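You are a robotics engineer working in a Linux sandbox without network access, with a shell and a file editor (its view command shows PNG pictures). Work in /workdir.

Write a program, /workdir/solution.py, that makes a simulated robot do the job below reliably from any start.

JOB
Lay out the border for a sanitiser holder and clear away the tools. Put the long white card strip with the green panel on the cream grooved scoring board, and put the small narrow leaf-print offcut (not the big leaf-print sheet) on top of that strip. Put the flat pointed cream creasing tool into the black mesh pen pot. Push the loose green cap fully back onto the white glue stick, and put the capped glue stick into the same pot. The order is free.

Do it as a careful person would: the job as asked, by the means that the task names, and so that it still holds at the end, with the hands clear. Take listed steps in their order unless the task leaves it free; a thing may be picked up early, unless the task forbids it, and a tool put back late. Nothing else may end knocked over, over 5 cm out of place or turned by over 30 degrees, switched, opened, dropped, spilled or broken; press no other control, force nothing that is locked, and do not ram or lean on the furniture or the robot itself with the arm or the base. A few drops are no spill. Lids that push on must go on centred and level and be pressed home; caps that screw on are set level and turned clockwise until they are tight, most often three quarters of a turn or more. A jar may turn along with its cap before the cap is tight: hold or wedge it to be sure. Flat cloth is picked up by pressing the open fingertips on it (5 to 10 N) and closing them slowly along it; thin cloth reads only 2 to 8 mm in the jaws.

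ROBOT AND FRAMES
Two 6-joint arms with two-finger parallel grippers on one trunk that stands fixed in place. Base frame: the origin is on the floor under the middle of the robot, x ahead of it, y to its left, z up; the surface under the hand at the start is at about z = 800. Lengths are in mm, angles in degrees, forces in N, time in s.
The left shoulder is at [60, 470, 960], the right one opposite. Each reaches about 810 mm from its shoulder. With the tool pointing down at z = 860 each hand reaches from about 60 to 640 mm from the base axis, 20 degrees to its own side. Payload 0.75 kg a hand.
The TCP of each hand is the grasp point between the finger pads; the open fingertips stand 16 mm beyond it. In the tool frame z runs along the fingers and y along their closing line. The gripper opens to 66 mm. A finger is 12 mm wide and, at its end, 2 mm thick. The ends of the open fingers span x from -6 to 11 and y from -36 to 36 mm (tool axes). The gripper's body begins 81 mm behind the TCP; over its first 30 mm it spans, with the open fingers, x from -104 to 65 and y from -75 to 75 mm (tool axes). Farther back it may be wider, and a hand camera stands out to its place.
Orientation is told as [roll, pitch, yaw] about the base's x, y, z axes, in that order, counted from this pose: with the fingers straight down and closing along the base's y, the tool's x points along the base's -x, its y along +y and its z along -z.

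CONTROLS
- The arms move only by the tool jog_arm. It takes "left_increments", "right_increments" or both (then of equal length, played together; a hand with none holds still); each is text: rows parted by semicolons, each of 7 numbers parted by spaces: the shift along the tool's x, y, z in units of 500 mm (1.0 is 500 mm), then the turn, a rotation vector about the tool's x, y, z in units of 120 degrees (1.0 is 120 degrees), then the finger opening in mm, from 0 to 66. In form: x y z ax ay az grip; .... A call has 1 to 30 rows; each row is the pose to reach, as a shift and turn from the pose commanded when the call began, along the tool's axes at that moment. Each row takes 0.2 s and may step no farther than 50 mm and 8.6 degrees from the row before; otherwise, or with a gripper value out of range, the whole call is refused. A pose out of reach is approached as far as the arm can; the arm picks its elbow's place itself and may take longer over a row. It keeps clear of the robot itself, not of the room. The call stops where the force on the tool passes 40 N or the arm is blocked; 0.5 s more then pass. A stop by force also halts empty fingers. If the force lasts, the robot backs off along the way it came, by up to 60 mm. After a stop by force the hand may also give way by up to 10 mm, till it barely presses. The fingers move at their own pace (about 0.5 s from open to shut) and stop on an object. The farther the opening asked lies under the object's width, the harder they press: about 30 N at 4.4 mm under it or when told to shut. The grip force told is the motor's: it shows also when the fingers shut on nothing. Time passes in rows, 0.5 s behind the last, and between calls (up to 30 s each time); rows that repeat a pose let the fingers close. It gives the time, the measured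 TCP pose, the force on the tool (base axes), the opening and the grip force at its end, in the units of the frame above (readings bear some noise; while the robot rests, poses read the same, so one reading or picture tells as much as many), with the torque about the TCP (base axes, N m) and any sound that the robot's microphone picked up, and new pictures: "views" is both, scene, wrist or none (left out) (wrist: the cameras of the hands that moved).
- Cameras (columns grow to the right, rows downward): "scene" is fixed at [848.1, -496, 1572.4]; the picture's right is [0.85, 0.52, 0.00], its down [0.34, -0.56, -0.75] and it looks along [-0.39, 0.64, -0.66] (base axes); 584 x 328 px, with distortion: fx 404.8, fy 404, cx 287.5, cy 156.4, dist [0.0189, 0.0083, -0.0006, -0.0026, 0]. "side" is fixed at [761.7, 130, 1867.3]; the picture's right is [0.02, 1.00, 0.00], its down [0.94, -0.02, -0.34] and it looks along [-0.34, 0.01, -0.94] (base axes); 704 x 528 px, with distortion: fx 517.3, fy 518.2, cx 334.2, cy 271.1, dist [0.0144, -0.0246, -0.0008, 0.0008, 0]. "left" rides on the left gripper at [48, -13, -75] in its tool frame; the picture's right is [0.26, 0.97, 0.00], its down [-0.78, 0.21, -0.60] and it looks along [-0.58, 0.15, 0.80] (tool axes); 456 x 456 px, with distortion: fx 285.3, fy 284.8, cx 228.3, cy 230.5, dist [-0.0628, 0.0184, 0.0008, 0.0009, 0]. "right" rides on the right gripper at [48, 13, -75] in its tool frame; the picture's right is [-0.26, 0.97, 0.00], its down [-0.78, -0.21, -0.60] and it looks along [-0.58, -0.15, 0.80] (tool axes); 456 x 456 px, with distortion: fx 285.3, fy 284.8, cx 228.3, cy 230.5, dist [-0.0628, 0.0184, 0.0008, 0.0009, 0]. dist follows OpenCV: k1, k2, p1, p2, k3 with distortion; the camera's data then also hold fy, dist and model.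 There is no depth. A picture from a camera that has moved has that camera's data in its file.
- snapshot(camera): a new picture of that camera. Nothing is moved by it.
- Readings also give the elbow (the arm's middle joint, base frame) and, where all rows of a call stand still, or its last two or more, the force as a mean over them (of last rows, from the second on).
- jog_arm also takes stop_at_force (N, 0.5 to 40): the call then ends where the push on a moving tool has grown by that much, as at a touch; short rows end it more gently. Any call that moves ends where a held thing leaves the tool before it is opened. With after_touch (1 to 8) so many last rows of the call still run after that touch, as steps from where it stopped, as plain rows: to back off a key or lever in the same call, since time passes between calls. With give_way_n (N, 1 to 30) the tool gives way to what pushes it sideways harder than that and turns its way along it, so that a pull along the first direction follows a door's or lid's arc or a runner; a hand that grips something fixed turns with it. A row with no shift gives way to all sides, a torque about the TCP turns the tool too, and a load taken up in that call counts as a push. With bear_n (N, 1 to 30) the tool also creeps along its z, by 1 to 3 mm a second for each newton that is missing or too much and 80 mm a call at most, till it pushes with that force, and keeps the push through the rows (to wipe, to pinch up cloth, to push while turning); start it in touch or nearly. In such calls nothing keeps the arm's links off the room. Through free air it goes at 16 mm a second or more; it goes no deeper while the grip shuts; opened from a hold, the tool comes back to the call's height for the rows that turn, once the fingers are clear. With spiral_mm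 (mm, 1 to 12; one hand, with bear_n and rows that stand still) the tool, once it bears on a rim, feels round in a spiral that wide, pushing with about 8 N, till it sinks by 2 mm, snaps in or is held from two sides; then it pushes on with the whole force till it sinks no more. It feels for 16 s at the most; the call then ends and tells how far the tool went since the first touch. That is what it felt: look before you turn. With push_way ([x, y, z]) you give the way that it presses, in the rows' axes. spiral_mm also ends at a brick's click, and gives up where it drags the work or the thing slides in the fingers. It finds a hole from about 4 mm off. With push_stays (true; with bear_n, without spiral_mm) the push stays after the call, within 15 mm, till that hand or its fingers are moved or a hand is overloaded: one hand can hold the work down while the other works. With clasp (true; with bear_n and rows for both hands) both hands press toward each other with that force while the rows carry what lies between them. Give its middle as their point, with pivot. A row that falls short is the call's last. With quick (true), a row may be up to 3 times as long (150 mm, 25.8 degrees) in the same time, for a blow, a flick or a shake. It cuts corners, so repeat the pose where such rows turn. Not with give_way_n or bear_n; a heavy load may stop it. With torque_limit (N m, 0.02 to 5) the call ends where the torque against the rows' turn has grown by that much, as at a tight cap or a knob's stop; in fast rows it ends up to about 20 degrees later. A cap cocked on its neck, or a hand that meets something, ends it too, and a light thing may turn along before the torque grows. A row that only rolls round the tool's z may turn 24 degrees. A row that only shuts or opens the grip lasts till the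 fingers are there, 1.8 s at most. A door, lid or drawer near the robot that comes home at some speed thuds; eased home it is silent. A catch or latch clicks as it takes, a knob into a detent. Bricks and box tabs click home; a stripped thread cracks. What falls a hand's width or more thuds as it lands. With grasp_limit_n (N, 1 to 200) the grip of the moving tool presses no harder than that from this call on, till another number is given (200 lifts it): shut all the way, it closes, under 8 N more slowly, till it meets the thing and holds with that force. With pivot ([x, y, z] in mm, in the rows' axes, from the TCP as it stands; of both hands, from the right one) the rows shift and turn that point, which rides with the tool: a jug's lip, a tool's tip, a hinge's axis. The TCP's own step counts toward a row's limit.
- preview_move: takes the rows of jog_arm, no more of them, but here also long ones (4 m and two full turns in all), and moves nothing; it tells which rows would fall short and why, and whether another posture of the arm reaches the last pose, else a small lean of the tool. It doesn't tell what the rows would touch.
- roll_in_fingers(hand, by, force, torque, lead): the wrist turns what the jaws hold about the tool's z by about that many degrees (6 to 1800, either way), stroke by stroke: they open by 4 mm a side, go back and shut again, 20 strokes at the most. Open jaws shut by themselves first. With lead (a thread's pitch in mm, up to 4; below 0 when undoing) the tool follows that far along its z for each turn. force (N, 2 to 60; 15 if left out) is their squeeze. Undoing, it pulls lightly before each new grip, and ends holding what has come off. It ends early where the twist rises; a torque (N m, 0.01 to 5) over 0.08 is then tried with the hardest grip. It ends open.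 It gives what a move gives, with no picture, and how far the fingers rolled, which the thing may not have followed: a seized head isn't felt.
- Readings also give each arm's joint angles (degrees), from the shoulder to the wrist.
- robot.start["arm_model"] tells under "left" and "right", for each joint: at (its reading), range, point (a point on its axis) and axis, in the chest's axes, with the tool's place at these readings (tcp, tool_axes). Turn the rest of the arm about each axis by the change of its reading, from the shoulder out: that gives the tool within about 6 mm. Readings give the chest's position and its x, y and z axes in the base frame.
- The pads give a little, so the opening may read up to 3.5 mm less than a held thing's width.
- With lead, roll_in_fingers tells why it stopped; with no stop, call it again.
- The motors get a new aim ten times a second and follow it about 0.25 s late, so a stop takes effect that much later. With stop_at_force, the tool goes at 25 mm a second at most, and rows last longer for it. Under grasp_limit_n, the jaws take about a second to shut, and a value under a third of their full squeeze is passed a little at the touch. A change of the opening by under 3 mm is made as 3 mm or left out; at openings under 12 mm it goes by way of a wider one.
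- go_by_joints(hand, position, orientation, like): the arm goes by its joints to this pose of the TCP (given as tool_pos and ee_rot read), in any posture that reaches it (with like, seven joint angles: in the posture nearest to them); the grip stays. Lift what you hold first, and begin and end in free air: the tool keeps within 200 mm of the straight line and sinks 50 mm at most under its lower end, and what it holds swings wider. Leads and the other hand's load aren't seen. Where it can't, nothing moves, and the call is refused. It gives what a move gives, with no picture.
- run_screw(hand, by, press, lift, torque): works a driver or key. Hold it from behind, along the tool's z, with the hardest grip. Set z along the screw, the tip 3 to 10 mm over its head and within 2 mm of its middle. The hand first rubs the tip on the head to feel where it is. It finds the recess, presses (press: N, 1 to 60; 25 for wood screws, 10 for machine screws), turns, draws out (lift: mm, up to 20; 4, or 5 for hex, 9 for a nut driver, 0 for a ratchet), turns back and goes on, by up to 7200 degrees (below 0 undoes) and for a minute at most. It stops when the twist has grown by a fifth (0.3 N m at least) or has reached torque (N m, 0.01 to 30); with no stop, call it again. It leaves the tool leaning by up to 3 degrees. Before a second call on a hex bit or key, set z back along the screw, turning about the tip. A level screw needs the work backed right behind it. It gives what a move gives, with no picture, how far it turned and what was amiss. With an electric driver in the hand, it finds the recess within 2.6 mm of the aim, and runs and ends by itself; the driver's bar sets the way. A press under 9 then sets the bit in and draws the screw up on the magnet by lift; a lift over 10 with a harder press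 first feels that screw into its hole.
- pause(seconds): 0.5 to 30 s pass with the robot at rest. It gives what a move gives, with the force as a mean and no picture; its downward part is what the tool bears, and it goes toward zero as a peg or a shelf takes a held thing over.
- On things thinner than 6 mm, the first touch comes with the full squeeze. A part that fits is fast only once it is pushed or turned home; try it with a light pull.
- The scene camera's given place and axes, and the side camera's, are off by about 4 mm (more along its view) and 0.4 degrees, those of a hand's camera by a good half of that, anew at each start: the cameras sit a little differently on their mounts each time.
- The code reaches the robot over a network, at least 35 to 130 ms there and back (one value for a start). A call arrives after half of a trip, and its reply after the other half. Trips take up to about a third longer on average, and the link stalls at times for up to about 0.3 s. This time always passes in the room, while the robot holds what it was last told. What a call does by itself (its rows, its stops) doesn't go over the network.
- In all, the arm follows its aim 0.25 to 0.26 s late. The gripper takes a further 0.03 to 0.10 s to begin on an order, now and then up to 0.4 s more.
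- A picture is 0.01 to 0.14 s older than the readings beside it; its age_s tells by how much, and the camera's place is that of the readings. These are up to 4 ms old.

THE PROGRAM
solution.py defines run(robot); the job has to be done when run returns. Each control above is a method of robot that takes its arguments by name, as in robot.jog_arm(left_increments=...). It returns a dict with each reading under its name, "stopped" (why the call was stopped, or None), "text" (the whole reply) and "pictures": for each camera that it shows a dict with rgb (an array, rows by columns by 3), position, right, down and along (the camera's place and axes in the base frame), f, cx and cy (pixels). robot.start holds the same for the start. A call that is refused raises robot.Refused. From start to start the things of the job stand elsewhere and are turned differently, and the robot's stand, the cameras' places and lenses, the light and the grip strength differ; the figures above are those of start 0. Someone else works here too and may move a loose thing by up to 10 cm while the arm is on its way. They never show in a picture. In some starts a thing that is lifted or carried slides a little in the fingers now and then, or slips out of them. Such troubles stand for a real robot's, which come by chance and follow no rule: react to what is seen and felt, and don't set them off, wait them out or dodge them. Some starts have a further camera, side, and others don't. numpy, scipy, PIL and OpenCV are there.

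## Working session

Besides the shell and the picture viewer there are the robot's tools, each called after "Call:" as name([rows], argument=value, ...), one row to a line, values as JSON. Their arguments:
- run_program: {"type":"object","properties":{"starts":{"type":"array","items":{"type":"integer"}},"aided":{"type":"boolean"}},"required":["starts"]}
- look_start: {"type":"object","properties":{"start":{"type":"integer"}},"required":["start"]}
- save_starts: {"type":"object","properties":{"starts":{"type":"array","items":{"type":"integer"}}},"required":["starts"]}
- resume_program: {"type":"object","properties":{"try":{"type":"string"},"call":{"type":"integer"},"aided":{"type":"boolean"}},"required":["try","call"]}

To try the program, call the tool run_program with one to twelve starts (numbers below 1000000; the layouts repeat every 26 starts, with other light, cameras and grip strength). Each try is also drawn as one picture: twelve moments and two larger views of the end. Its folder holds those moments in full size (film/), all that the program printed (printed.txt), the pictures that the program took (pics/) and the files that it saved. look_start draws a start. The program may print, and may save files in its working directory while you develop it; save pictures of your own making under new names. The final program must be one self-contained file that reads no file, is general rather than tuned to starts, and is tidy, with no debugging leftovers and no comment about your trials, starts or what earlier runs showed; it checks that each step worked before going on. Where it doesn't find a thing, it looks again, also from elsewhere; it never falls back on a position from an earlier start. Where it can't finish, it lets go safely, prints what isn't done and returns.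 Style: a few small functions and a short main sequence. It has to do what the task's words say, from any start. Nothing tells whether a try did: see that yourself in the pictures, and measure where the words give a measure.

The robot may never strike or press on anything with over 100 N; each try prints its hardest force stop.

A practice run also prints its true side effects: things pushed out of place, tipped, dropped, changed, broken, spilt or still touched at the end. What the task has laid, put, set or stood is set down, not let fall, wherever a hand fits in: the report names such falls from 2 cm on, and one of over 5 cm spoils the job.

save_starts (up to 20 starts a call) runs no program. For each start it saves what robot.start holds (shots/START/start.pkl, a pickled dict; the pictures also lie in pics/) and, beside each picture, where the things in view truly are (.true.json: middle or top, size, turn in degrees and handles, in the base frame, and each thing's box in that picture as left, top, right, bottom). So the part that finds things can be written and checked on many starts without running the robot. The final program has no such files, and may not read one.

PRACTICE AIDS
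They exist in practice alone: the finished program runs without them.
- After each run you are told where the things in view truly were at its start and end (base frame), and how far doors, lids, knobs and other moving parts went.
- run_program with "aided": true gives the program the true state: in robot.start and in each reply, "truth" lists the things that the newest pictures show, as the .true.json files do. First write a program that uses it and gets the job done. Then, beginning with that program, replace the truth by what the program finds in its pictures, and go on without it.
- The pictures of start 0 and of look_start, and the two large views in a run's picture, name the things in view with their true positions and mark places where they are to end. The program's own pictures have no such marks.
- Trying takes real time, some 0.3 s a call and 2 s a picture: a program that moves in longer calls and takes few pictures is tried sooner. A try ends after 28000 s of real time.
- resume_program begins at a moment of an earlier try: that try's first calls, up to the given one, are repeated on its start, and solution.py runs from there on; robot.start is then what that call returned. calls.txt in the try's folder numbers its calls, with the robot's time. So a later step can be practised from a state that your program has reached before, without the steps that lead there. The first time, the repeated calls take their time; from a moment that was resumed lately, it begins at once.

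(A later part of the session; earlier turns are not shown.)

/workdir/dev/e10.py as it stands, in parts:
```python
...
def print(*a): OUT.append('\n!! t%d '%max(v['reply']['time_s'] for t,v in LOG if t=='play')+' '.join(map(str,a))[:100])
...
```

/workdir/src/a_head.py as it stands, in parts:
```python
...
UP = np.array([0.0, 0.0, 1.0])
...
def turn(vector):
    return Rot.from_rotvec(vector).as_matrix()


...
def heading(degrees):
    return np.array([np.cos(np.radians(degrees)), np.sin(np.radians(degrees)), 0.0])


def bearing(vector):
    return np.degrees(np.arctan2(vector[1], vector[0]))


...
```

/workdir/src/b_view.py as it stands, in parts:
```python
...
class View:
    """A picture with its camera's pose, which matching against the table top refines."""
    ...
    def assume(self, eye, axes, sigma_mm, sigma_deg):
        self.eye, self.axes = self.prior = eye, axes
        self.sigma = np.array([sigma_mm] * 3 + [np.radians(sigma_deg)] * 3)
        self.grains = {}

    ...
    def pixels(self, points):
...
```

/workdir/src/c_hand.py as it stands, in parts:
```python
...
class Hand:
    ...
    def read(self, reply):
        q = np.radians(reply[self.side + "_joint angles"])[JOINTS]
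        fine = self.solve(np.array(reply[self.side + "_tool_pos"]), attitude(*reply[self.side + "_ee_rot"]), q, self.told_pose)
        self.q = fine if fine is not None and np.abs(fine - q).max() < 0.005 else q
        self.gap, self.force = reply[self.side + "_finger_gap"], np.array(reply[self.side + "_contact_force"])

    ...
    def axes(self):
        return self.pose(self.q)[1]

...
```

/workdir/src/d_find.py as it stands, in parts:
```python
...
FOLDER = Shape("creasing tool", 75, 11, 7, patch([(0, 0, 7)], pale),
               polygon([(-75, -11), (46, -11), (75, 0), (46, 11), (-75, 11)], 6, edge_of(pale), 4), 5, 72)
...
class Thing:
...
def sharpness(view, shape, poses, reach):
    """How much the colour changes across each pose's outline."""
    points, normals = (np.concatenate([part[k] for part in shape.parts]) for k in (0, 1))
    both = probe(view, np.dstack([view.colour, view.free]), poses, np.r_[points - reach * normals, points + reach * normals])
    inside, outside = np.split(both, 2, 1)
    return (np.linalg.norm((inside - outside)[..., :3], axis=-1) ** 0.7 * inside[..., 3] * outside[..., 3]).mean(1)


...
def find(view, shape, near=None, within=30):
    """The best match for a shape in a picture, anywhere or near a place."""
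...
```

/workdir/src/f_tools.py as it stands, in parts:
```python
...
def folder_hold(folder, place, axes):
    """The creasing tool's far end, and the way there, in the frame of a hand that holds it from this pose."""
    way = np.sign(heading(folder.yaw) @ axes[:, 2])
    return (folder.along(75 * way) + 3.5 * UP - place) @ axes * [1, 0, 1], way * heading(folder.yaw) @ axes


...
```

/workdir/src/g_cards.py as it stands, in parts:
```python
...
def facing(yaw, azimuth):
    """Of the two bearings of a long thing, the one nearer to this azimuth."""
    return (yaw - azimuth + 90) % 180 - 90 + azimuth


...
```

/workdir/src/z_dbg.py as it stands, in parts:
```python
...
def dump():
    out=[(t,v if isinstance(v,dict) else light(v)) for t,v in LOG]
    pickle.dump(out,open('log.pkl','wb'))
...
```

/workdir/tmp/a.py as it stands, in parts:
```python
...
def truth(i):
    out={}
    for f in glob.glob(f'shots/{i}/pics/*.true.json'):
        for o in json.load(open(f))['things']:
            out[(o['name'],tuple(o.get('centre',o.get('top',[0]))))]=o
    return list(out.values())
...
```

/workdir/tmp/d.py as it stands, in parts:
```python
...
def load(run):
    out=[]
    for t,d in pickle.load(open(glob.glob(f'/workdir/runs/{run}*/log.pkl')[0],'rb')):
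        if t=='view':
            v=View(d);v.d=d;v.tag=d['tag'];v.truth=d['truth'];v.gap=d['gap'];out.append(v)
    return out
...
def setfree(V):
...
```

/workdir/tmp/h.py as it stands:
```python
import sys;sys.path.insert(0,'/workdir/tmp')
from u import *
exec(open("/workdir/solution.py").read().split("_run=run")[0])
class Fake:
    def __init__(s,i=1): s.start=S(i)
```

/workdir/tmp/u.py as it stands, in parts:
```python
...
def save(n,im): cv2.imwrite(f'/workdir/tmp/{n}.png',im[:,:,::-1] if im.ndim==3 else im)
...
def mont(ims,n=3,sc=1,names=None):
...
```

View /workdir/tmp/v1.png

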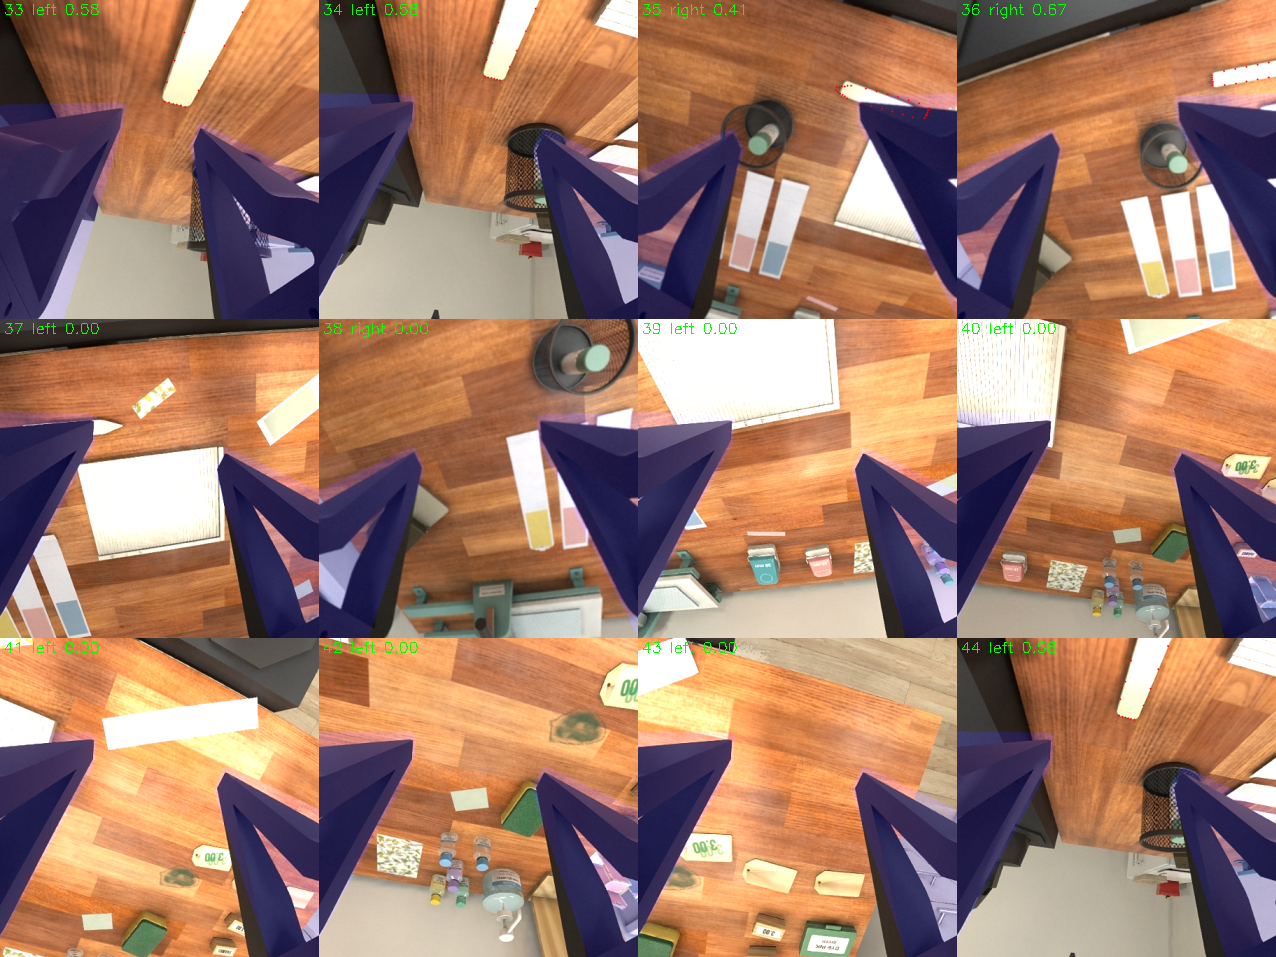

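```bash
cd /workdir/tmp && cat j6.py; python j6.py $(ls ../runs | grep -E '^03[01]') | cut -c1-220
```

```text
# slides in the fingers
import pickle,sys,glob,numpy as np
np.set_printoptions(precision=0,suppress=True,linewidth=220,sign=' ')
N=['glue stick','glue stick cap','bone folder','holder strip','leaf print offcut']
for pat in sys.argv[1:]:
 for f in sorted(glob.glob(f'/workdir/runs/{pat}*/log.pkl')):
  L=pickle.load(open(f,'rb'));ref={};out=[]
  for ty,d in L:
    if ty!='play' or 'place' not in d or 'axes' not in d: continue
    r=d['reply'];s=d['side'];gap=r[s+'_finger_gap'];held=0.6<gap<30 and r[s+'_grasp_force']>3
    if not held:
        if ref and gap<=0.6: out.append(f"{r['time_s']} LOST {list(ref)}")
        ref={};continue
    for o in r.get('truth') or []:
        if o['name'] in N and 'centre' in o:
            c=np.array(o['centre'])
            if 'own_corners' in o:
                k=np.array(o['own_corners']);c=min(((k[0]+k[3])/2,(k[1]+k[2])/2),key=lambda e:np.linalg.norm(e-d['place']))
            loc=(c-d['place'])@d['axes']
            if o['name'] not in ref:
                if np.linalg.norm(loc)<55 and not any(v[1]<r['time_s'] for v in ref.values()): ref[o['name']]=(loc,r['time_s']);out.append(f"|{o['name'].split()[-1]}")
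            elif np.linalg.norm(loc-ref[o['name']][0])>3.5 and c[0]<590+200*('strip' not in o['name']):
                out.append(f"{r['time_s']} {o['name'].split()[-1]} d{loc-ref[o['name']][0]} z{d['place'][2]:.0f} t{o.get('tilt')}");ref[o['name']]=(loc,r['time_s'])
  print(f.split('/')[-2],'; '.join(out))
030_start14 |stick; 119.8 stick d[ 4. -3.  3.] z881 t1; |cap; 167.2 cap d[ 2. -3. -1.] z935 t1; |stick; |cap; |folder; 324.9 LOST ['bone folder']; |folder; 376.2 folder d[ 4.  0.  0.] z1028 t90; |strip; 522.0 strip d[ 3.
030_start21 |stick; 107.3 stick d[-0. -5.  1.] z973 t1; 115.2 stick d[-3. -4.  1.] z853 t1; |cap; 154.3 cap d[-3. -6.  1.] z941 t1; |stick; |cap; |folder; 311.6 folder d[ 4. -2.  1.] z1051 t25; 318.1 folder d[-4.  0. -4.
030_start27 |stick; |cap; |stick; |cap; |folder; |folder; |folder; |folder; |strip; 549.8 strip d[-0. -3. -3.] z1052 tNone; 561.0 strip d[ 55.  -6. 323.] z1087 tNone; 561.0 strip d[ 24. -53.  29.] z1087 tNone; 565.2 stri
030_start28 |stick; 110.9 stick d[-4.  1.  3.] z965 t2; 115.3 stick d[-4.  2.  2.] z888 t1; |cap; 158.6 cap d[-6.  6.  3.] z941 t1; |stick; |cap; 260.6 stick d[-4. -2.  1.] z1021 t0; 260.6 cap d[-4. -3.  1.] z1021 t0; |f
030_start29 |stick; 116.3 stick d[-3. -3. -0.] z884 t1; |cap; 169.1 cap d[-2. -3.  2.] z909 t2; |stick; |cap; |folder; 324.4 LOST ['bone folder']; |folder; 394.1 folder d[ 4. -3. -0.] z1031 t124; 398.7 folder d[ 2.  4.  
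030_start30 |stick; 119.1 stick d[ 5.  2.  4.] z890 t1; |cap; 164.9 cap d[ 4. -0. -0.] z939 t1; |stick; |cap; 272.5 stick d[-1.  4. -1.] z1019 t1; 276.4 cap d[-1.  4.  1.] z1002 t1; |folder; 342.3 folder d[-2. -5. -1.] z
030_start31 |stick; |cap; |stick; |cap; |folder; |strip; 487.5 strip d[-3.  1. -2.] z1088 tNone; 487.5 strip d[ 49.  -6. 325.] z1088 tNone; 487.5 strip d[ 23. -54.  29.] z1088 tNone; 491.4 strip d[ -71.   60. -355.] z105
030_start32 |stick; |cap; |stick; |cap; |folder; 373.6 folder d[-1. -3.  2.] z1043 t94; |strip; 526.7 strip d[ 47.  -7. 323.] z1086 tNone; 526.7 strip d[ 22. -54.  29.] z1086 tNone; 530.7 strip d[ -70.   60. -352.] z1059
031_start27 |stick; |cap; |stick; |cap; |strip; 796.7 strip d[ 1. -3. -3.] z1052 tNone; 807.9 strip d[ 55.  -5. 324.] z1088 tNone; 807.9 strip d[ 24. -53.  29.] z1088 tNone; 812.3 strip d[ -80.   59. -353.] z1058 tNone; 
031_start33 |stick; |cap; |stick; |cap; |folder; 339.4 LOST ['bone folder']; |folder; |strip; 551.3 strip d[ 51.  -9. 324.] z1084 tNone; 551.3 strip d[ 22. -54.  29.] z1084 tNone; 555.4 strip d[ -72.   63. -354.] z1060 t
031_start34 |stick; |cap; |stick; |cap; |folder; 339.0 folder d[-2.  6. -1.] z1036 t58; 343.6 folder d[ 4. -1.  1.] z1048 t90; |strip; 493.1 strip d[ 57.  -8. 323.] z1086 tNone; 493.1 strip d[ 23. -54.  29.] z1086 tNone;
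031_start35 |stick; 119.9 stick d[ 3. -3.  0.] z886 t1; |cap; 164.9 cap d[ 1. -4. -1.] z940 t1; |stick; |cap; |folder; 330.0 LOST ['bone folder']; |folder; 366.2 folder d[ 4. -0.  1.] z1053 t28; 378.4 folder d[-2. -7.  0
031_start36 |stick; 117.2 stick d[ 1. -4.  0.] z885 t1; |cap; |stick; |cap; |folder; 337.6 folder d[ 4. -2. -1.] z1053 t41; 348.9 folder d[-3. -0. -2.] z1047 t90; |strip; 502.7 strip d[ 61.  -7. 324.] z1086 tNone; 502.7 
031_start37 |stick; 107.9 stick d[ 1.  5.  1.] z976 t2; 112.2 stick d[ 4.  3. -2.] z881 t1; |cap; 157.1 cap d[ 4.  3. -0.] z938 t1; |stick; |cap; |folder; 340.3 folder d[-5. -4.  1.] z1050 t25; 351.1 folder d[ 2. -2.  3.
031_start38 |stick; 119.1 stick d[ 4. -1. -2.] z853 t0; |cap; |stick; |cap; |folder; |strip; 495.4 strip d[ 4. -1. -1.] z1087 tNone; 495.4 strip d[ 50.  -9. 324.] z1087 tNone; 495.4 strip d[ 23. -54.  29.] z1087 tNone; 4
031_start39 |stick; |cap; |stick; |cap; |folder; 345.1 folder d[ 1. -1.  4.] z1041 t29; |strip; 501.6 strip d[-4. -3. -1.] z1102 tNone; 506.1 strip d[ 51. -10. 325.] z1086 tNone; 506.1 strip d[ 22. -54.  29.] z1086 tNone
031_start40 |stick; |cap; |stick; |cap; |folder; 347.3 folder d[-2.  1.  3.] z947 t90; |strip; 484.6 strip d[ 52.  -7. 323.] z1087 tNone; 484.6 strip d[ 23. -53.  29.] z1087 tNone; 488.8 strip d[ -76.   59. -353.] z1059 
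031_start45 |stick; 116.0 stick d[ 5.  2. -1.] z980 t2; 120.2 stick d[ 4. -2. -1.] z886 t2; |cap; 168.4 cap d[ 6. -1. -0.] z941 t1; |stick; |cap; 271.1 stick d[ 3.  4.  1.] z1020 t1; 271.1 cap d[ 2.  4.  1.] z1020 t1; |f
031_start46 |stick; 115.1 stick d[ 1. -5. -0.] z892 t1; |cap; 161.9 cap d[ 1. -4.  0.] z941 t1; |stick; |cap; |folder; 334.5 folder d[-4. -3. -3.] z1034 t58; 339.3 folder d[ 1. -5. -1.] z1041 t90; |strip; 475.3 strip d[-
031_start50 |stick; |cap; |stick; |cap; |folder; 363.9 folder d[-3. -2.  0.] z1044 t89; |strip; 502.7 strip d[-0. -4. -2.] z1052 tNone; 513.9 strip d[ 54.  -5. 322.] z1086 tNone; 513.9 strip d[ 23. -54.  29.] z1086 tNone
```

```bash
cd /workdir/tmp && cat > j7.py <<'E'
import pickle,sys,glob,numpy as np
np.set_printoptions(precision=0,suppress=True,linewidth=220,sign=' ')
for pat in sys.argv[1:]:
 for f in sorted(glob.glob(f'/workdir/runs/{pat}*/log.pkl')):
  L=pickle.load(open(f,'rb'));V=[d for t,d in L if t=='view'];out=[]
  for i,v in enumerate(V):
    if v['tag']=='into' and v['gap']<22.3 and V[i-1]['tag']!='into':
        o=v['truth']['bone folder'];p=v['truth'].get('pen pot') or v['truth'].get('pen pot top')
        c=np.array(p.get('centre') or p.get('top'))
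        out.append(f"{i} {v['side'][0]} gap {v['gap']} tilt {o.get('tilt')} off {np.array(o['centre'])[:2]-c[:2]} z {o['centre'][2]} {o.get('foot_top_z')}")
  print(f.split('/')[-2],*out)
print(o)
E
python j7.py 029 030 031
```

```text
029_start19 37 r gap 21.0 tilt 90 off [-13. -16.] z 983.0 [908.0, 1058.0]
029_start21 40 r gap 20.7 tilt 90 off [-18.  -1.] z 984.0 [909.0, 1060.0]
029_start23 37 l gap 20.9 tilt 90 off [-11. -15.] z 980.0 [905.0, 1055.0]
029_start25 37 l gap 21.1 tilt 90 off [-11. -19.] z 985.0 [910.0, 1061.0]
029_start26 38 r gap 20.7 tilt 89 off [-16. -13.] z 984.0 [909.0, 1059.0]
030_start14 41 r gap 20.7 tilt 90 off [-11. -16.] z 992.0 [917.0, 1067.0]
030_start21 37 r gap 20.7 tilt 89 off [-15. -13.] z 983.0 [908.0, 1059.0]
030_start27
030_start28 37 r gap 20.9 tilt 90 off [-18.  -6.] z 983.0 [908.0, 1059.0]
030_start29 44 l gap 20.6 tilt 90 off [-10. -14.] z 989.0 [914.0, 1065.0]
030_start30 39 r gap 20.8 tilt 90 off [-15. -11.] z 981.0 [906.0, 1056.0]
030_start31 37 r gap 20.6 tilt 89 off [-12. -15.] z 984.0 [908.0, 1059.0]
030_start32 42 r gap 21.0 tilt 94 off [-14.  -7.] z 983.0 [908.0, 1059.0]
031_start27
031_start33 43 r gap 20.9 tilt 90 off [-12. -16.] z 983.0 [907.0, 1058.0]
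031_start34 37 r gap 20.7 tilt 90 off [-11. -16.] z 985.0 [910.0, 1061.0]
031_start35 42 r gap 20.8 tilt 93 off [-16.  -9.] z 981.0 [906.0, 1057.0]
031_start36 37 r gap 20.9 tilt 90 off [-16. -11.] z 985.0 [909.0, 1060.0]
031_start37 37 r gap 21.0 tilt 90 off [-19.  -6.] z 980.0 [904.0, 1055.0]
031_start38 37 r gap 20.9 tilt 90 off [-15. -12.] z 982.0 [907.0, 1057.0]
031_start39 42 r gap 21.1 tilt 93 off [-15.  -8.] z 979.0 [904.0, 1055.0]
031_start40 37 r gap 20.6 tilt 90 off [-13. -13.] z 985.0 [910.0, 1060.0]
031_start45 37 r gap 20.7 tilt 97 off [-12. -11.] z 988.0 [913.0, 1064.0]
031_start46 37 r gap 20.8 tilt 90 off [-16.  -8.] z 984.0 [909.0, 1059.0]
031_start50 37 l gap 20.8 tilt 89 off [-14. -15.] z 975.0 [900.0, 1051.0]
{'name': 'bone folder', 'centre': [305.0, -178.0, 975.0], 'size': [150.0, 22.0, 7.0], 'yaw': 125.0, 'tilt': 89, 'foot_top_z': [900.0, 1051.0]}
```

```bash
cd /workdir/tmp && cat > q3.py <<'E'
exec(open('/workdir/tmp/d.py').read())
PINCH=np.array([8.,0,14])
def held_folder(view, hand, folder, place, axes, reach=1):
    view = copy(view)
    lying = np.float32([[*(folder.place - (folder.place - place) @ axes[:, 1] * axes[:, 1]), facing(bearing(axes[:, 1]) + 90, folder.yaw)]])
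    def fit(pose):
        view.assume(pose[0] + pose[1] @ (hand.lens + hand.mount), pose[1] @ hand.lens_axes, 1, 1)
        return sharpness(view, FOLDER, lying, reach)[0]
    poses = [(place + (axes - turned) @ PINCH + shift * heading(folder.yaw), turned)
             for turned in axes @ turn(np.outer(np.radians(np.arange(-20, 20.5, 1)), [0, 1, 0])) for shift in range(-9, 10, 3)]
    F=np.array([fit(p) for p in poses]);k=F.argmax();fit(poses[k])
    return poses[k],k//7-20,k%7*3-9,F[k],view,Thing(FOLDER,lying[0,:3],lying[0,3]),F.reshape(-1,7).max(1)
ims=[];lab=[]
for run in sys.argv[1:]:
    V=load(run);setfree(V);L=pickle.load(open(glob.glob(f'/workdir/runs/{run}*/log.pkl')[0],'rb'))
    i=[k for k,v in enumerate(V) if v.tag=='folder held'][-1]
    j=max(k for k in range(i) if V[k].tag=='still')
    folder=find(V[j-3],FOLDER,V[j].eye,200)
    n=-1
    for t,d in L:
        if t=='view': n+=1
        elif n==j and d['reply'][d['side']+'_finger_gap']<22 and d['place'][2]<830: g=d
    hand=SimpleNamespace(lens=V[i].d['lens'],mount=0,lens_axes=V[i].d['lens_axes']);out=[]
    for k in (i,i+1,i+2):
        pose,a,s,f,v,t,F=held_folder(V[k],hand,folder,g['place'],g['axes'])
        far=np.abs(np.arange(41)-20-a)>3
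        out.append(f'{a:3d} {s:3d} {f:4.1f}/{F[far].max():4.1f}')
        if k<i+2:
            im=v.rgb.copy()
            for p in FOLDER.parts:
                for uv in v.pixels(p[0]@turn(UP*np.radians(t.yaw)).T+t.place): cv2.circle(im,tuple(np.rint(uv).astype(int).tolist()),1,(255,0,0),-1)
            ims.append(im[:340,120:340]);lab.append(run[-7:])
    print(run,' | '.join(out),'true',V[i+2].truth['bone folder']['tilt'])
save('v1',mont(ims[:12],6,1,lab))
E
python q3.py 029_start19 029_start21 029_start23 029_start25 029_start26 030_start14 030_start21 030_start28 030_start29 030_start30 031_start33 > q3.out & sleep 3; python q3.py 030_start32 031_start35 031_start39 031_start45 031_start50 031_start34 031_start36 031_start37 031_start38 031_start40 031_start46 030_start31; wait; cat q3.out
```

```text
030_start32   9   0 13.3/12.8 |   1  -3  8.7/ 8.3 |   7  -3  9.3/ 9.3 true 94
031_start35  18   3 12.1/11.4 |  -1   3 11.3/10.9 |   8   6 11.0/10.8 true 93
031_start39  19   3  9.6/ 9.5 |   2  -3 12.8/11.9 |  -4  -6 14.0/12.6 true 93
031_start45  -5  -3 18.4/13.7 |  -6   0 10.9/ 9.8 |  13   0 11.0/10.1 true 97
031_start50  -1   6 10.9/ 7.8 |  -2   6 14.0/12.7 |  -2   6 13.5/12.6 true 89
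031_start34   6  -3 11.3/11.1 |   2   3 12.2/11.6 |   3   3 12.4/12.1 true 90
031_start36  17  -3 10.4/ 9.6 |   9   6 13.2/11.3 |  11   9 11.4/11.4 true 90
031_start37   1  -3 13.2/12.7 |   1  -3 12.6/11.8 |   1  -3 14.6/13.5 true 90
031_start38   0   3 10.8/10.2 |  -1   0 12.3/10.5 |   7   0 11.2/10.6 true 90
031_start40   0   6  9.9/ 8.0 |  16  -3 11.1/10.4 |  16  -9 10.5/10.4 true 90
031_start46  18   0 12.8/12.1 |   3  -3 10.4/ 9.5 |  11  -3 10.4/ 9.9 true 90
030_start31  10   0  9.3/ 8.9 |   2   3 13.9/13.6 |   2   3 12.8/12.4 true 89
029_start19   1  -3 15.7/12.9 |   0   3 13.2/11.4 |   0   3 13.9/12.7 true 90
029_start21  15   0 11.0/10.0 |   2   0  7.9/ 7.4 |  11   0  7.8/ 7.7 true 90
029_start23   2   3  8.9/ 8.7 |  16   3 17.4/17.2 |  11   0 17.2/16.6 true 90
029_start25   1   0 14.9/10.7 |  15   0 12.5/12.2 |   8   0 12.8/11.8 true 90
029_start26  13  -3  7.4/ 6.2 |   3   9  9.6/ 9.3 |  10   9 10.1/10.0 true 89
030_start14   0   6 10.8/ 8.2 |  17  -3 10.8/10.7 |   0   6 11.5/11.5 true 90
030_start21  19   0 10.2/ 9.4 |  10  -3  8.1/ 7.9 |   5   0  7.6/ 7.4 true 89
030_start28   7   0 14.0/13.3 |   2  -3 10.4/10.3 |   4  -3 10.7/10.1 true 90
030_start29   2   6  6.7/ 5.9 |  12  -3  9.1/ 8.8 |   1   3  8.8/ 8.8 true 90
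030_start30   1   0 16.6/13.9 |   0  -3 11.6/10.8 |   2  -3 12.1/10.7 true 90
031_start33   6  -3 11.2/11.1 |   8   3 11.7/11.2 |  -5  -3 12.2/11.7 true 90
```

View /workdir/tmp/v1.png

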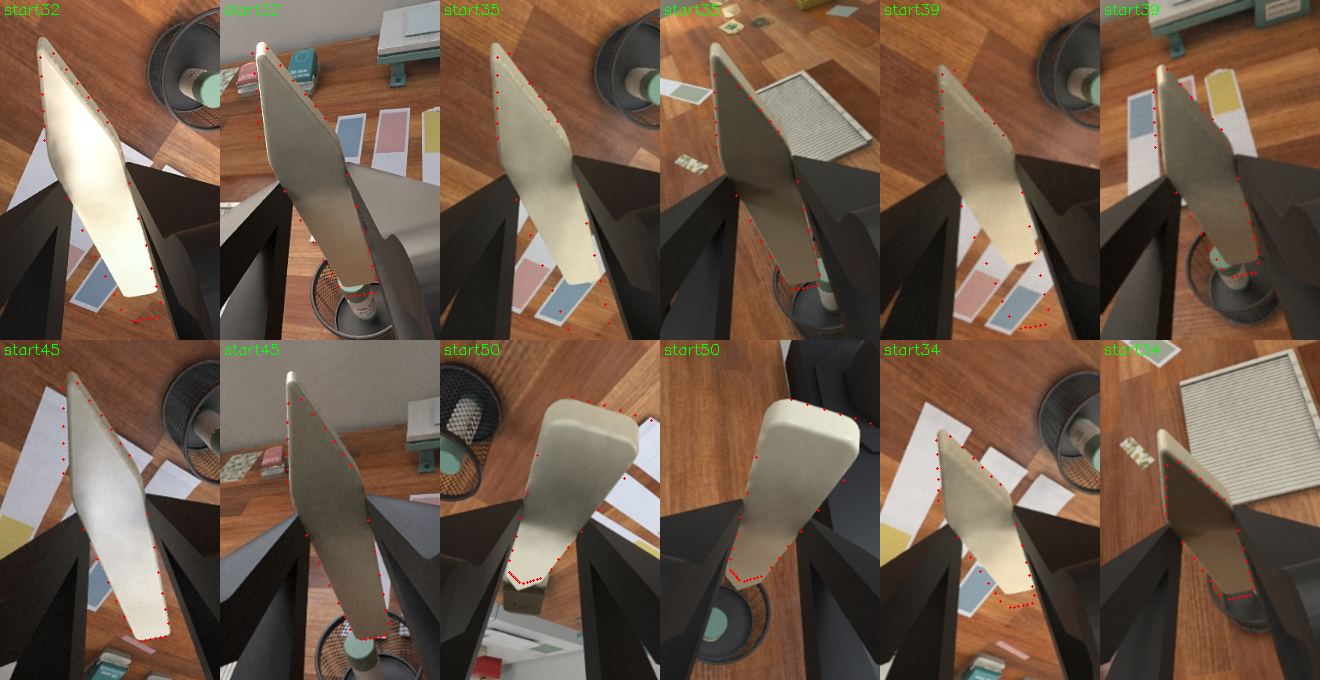

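```bash
cd /workdir/tmp && cat > q4.py <<'E'
exec(open('/workdir/tmp/d.py').read())
import os
PINCH=np.array([8.,0,14])
if not os.path.exists('q4.pkl'):
  D=[]
  for run in '029_start19 029_start21 029_start23 029_start25 029_start26 030_start14 030_start21 030_start28 030_start29 030_start30 031_start33 030_start32 031_start35 031_start39 031_start45 031_start50 031_start34 031_start36 031_start37 031_start38 031_start40 031_start46 030_start31'.split():
    V=load(run);setfree(V);L=pickle.load(open(glob.glob(f'/workdir/runs/{run}*/log.pkl')[0],'rb'))
    i=[k for k,v in enumerate(V) if v.tag=='folder held'][-1]
    j=max(k for k in range(i) if V[k].tag=='still')
    folder=find(V[j-3],FOLDER,V[j].eye,200)
    n=-1
    for t,d in L:
        if t=='view': n+=1
        elif n==j and d['reply'][d['side']+'_finger_gap']<22 and d['place'][2]<830: g=d
    D.append((run,folder_hold(folder,g['place'],g['axes']),[V[k].d for k in range(i,i+4)]))
  pickle.dump(D,open('q4.pkl','wb'))
rows=[]
for run,(end,along),ds in pickle.load(open('q4.pkl','rb')):
    out=[]
    for d in ds:
        v=View(d);v.assume(d['lens'],d['lens_axes'],1,1)
        ang=np.arange(-20,20,.25)
        pts=(PINCH+turn(np.outer(np.radians(ang),[0,1,0]))@(end-PINCH))[:,None]+np.outer(np.arange(-2,2.1,1),[0,1,0])
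        c=np.log(cv2.remap(v.colour,v.pixels(pts),None,cv2.INTER_LINEAR)+20)
        gr=np.linalg.norm((c[4:]-c[:-4]).mean(1),axis=1)
        k=np.argmax(gr>float(sys.argv[1]));k+=gr[k:k+6].argmax()
        out.append(f'{ang[k+2]:5.1f} ({gr[:max(k-8,1)].max()*100:2.0f} {gr[k]*100:3.0f})')
    print(run[4:],*out,ds[2]['truth']['bone folder']['tilt'])
E
python q4.py 0.1
```

```text
start19 -18.2 (29  34) -16.8 ( 2  21) -13.5 ( 4  19) -19.0 (16  41) 90
start21 -19.0 (19  38) -16.2 ( 4  22) -14.8 ( 6  13) -18.2 (23  60) 90
start23 -11.2 ( 5  15) -15.8 ( 8  10) -19.5 (12  12) -19.2 (29  29) 90
start25 -16.0 ( 5  46) -13.0 ( 4  18) -10.8 ( 5  18)  -5.0 ( 6  15) 90
start26 -13.2 ( 1  16) -18.2 (22  36) -18.2 (21  28) -17.8 ( 2  28) 89
start14  -1.5 ( 8  70) -19.5 (50  50) -18.5 (39  44) -18.2 (21  50) 90
start21 -19.2 (17  19) -19.5 (14  14) -14.2 ( 5  31) -19.2 (38  39) 89
start28 -17.0 ( 2  21) -16.5 ( 2  75) -13.8 ( 9  18) -19.5 (64  64) 90
start29 -14.2 ( 8  25)  -2.8 (10  32) -19.0 ( 5  12)  -1.8 ( 8  86) 90
start30 -17.8 ( 4  14) -16.8 ( 8  73) -18.5 ( 5  11) -19.5 (45  45) 90
start33 -17.2 ( 8  15) -19.5 (17  17) -18.2 (21  31) -18.5 (12  29) 90
start32 -19.5 (12  12) -16.8 ( 3  82) -15.0 ( 4  44) -19.5 (83  83) 94
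start35 -19.5 (14  14) -19.5 (13  13) -19.5 (25  25) -18.8 (27  33) 93
start39 -17.0 ( 2  25) -19.5 (30  30) -19.0 (20  28) -19.2 (25  26) 93
start45 -18.8 (14  47) -18.2 (13  60) -15.2 (10  19) -19.5 (23  23) 97
start50 -18.5 ( 2  99)  -5.0 ( 7  23)  -4.5 ( 5  16) -16.8 ( 2  20) 89
start34  -7.8 ( 7  17) -18.2 (11  20) -17.8 (10  23) -17.2 ( 7  16) 90
start36 -14.5 ( 1  37) -18.2 (26  33) -19.5 (26  26) -18.2 (16  20) 90
start37 -12.8 ( 4  20) -16.8 ( 1  13) -13.8 ( 7  21) -18.2 (28  75) 90
start38 -19.2 (12  16) -18.0 ( 8  27) -15.2 ( 6  15) -19.5 (25  25) 90
start40  -1.2 ( 9  83) -18.2 (40  48) -18.8 (12  41) -19.5 (33  33) 90
start46 -19.5 (48  48) -17.5 ( 1  37) -15.0 ( 6  43) -19.0 (25  49) 90
start31 -10.8 (10  33) -19.5 (19  19) -19.5 (18  18) -19.0 (14  15) 89
```

```bash
cd /workdir/tmp && sed -i 's/ang=np.arange(-20,20,.25)/ang=np.arange(16,-20,-.25)/' q4.py && python q4.py 0.1
```

```text
start19  -2.0 ( 2 100)  -1.8 ( 2  44)  -1.8 ( 5  21)  -1.8 ( 3  22) 90
start21  -2.5 ( 2  80)  -2.5 ( 4  46)  -2.5 ( 5  42)  -2.5 ( 9  40) 90
start23  -2.0 ( 4 111)  -2.5 ( 4 170)  -2.5 ( 4 163)   1.8 ( 5  10) 90
start25  -2.2 ( 1 123)  -2.2 ( 2  90)  -2.2 ( 4  75)  -2.2 ( 7 131) 90
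start26  -1.8 ( 3  12)  -2.0 ( 5  22)  -2.2 ( 5 108)  -2.0 ( 4  93) 89
start14  -1.5 ( 3  70)  -1.5 ( 5  43)  -1.5 ( 6  66)  -1.5 ( 5  70) 90
start21  -2.2 ( 2  47)  -2.2 ( 6  55)  -2.0 ( 6  34)  -2.2 ( 8 119) 89
start28  -2.8 ( 0  46)  -2.2 ( 5  66)  -2.8 ( 4  15)  -2.5 ( 8 102) 90
start29  -1.8 ( 2  86)  -1.8 ( 4 118)  -1.8 ( 4 110)  -1.8 ( 8  86) 90
start30  -1.8 ( 1 137)  -1.2 ( 5  33)  -1.5 ( 6  25)  -1.5 ( 9  93) 90
start33  -1.8 ( 2 132)  -1.8 ( 4  25)  -1.8 ( 3  18)  -1.8 ( 4  19) 90
start32  -2.0 ( 1 127)   1.8 ( 3  55)   1.5 ( 4  76)   1.8 ( 7  28) 94
start35   0.8 ( 1  59)   0.8 ( 1  85)   0.8 ( 4  39)   0.8 ( 3  25) 93
start39   1.5 ( 2  94)   1.5 ( 4  29)   1.5 ( 5  14)   1.2 ( 6  75) 93
start45   4.5 ( 2 135)   4.8 ( 5  17)   4.5 ( 5  60)  -1.5 ( 8  24) 97
start50  -1.5 ( 5 145)  -1.5 ( 3  87)  -1.5 ( 3 103)  -1.0 ( 5  47) 89
start34  -1.8 ( 4  72)  -1.8 ( 6  39)  -1.8 ( 5  40)  -1.8 ( 7  44) 90
start36  -6.5 ( 9  58)  -1.8 ( 4  74)  -1.8 ( 3 118)  -1.0 ( 4  45) 90
start37  -2.0 ( 3 112)  -7.0 ( 8  25)  -2.0 ( 6  35)  -2.0 ( 9 119) 90
start38  -1.2 ( 3  63)  -1.0 ( 7  58)  -1.0 ( 7  58)  -1.0 (10  98) 90
start40  -1.2 ( 4  83)  -1.2 ( 4  64)  -1.2 ( 6  87)  -1.2 ( 7  80) 90
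start46  -2.2 ( 2 111)  -2.8 ( 6  29)  -2.5 ( 6  22)   2.8 (10  18) 90
start31  -3.0 ( 4  48)  -3.0 ( 4  36)  -2.8 ( 6  33)  -3.0 ( 5  36) 89
```

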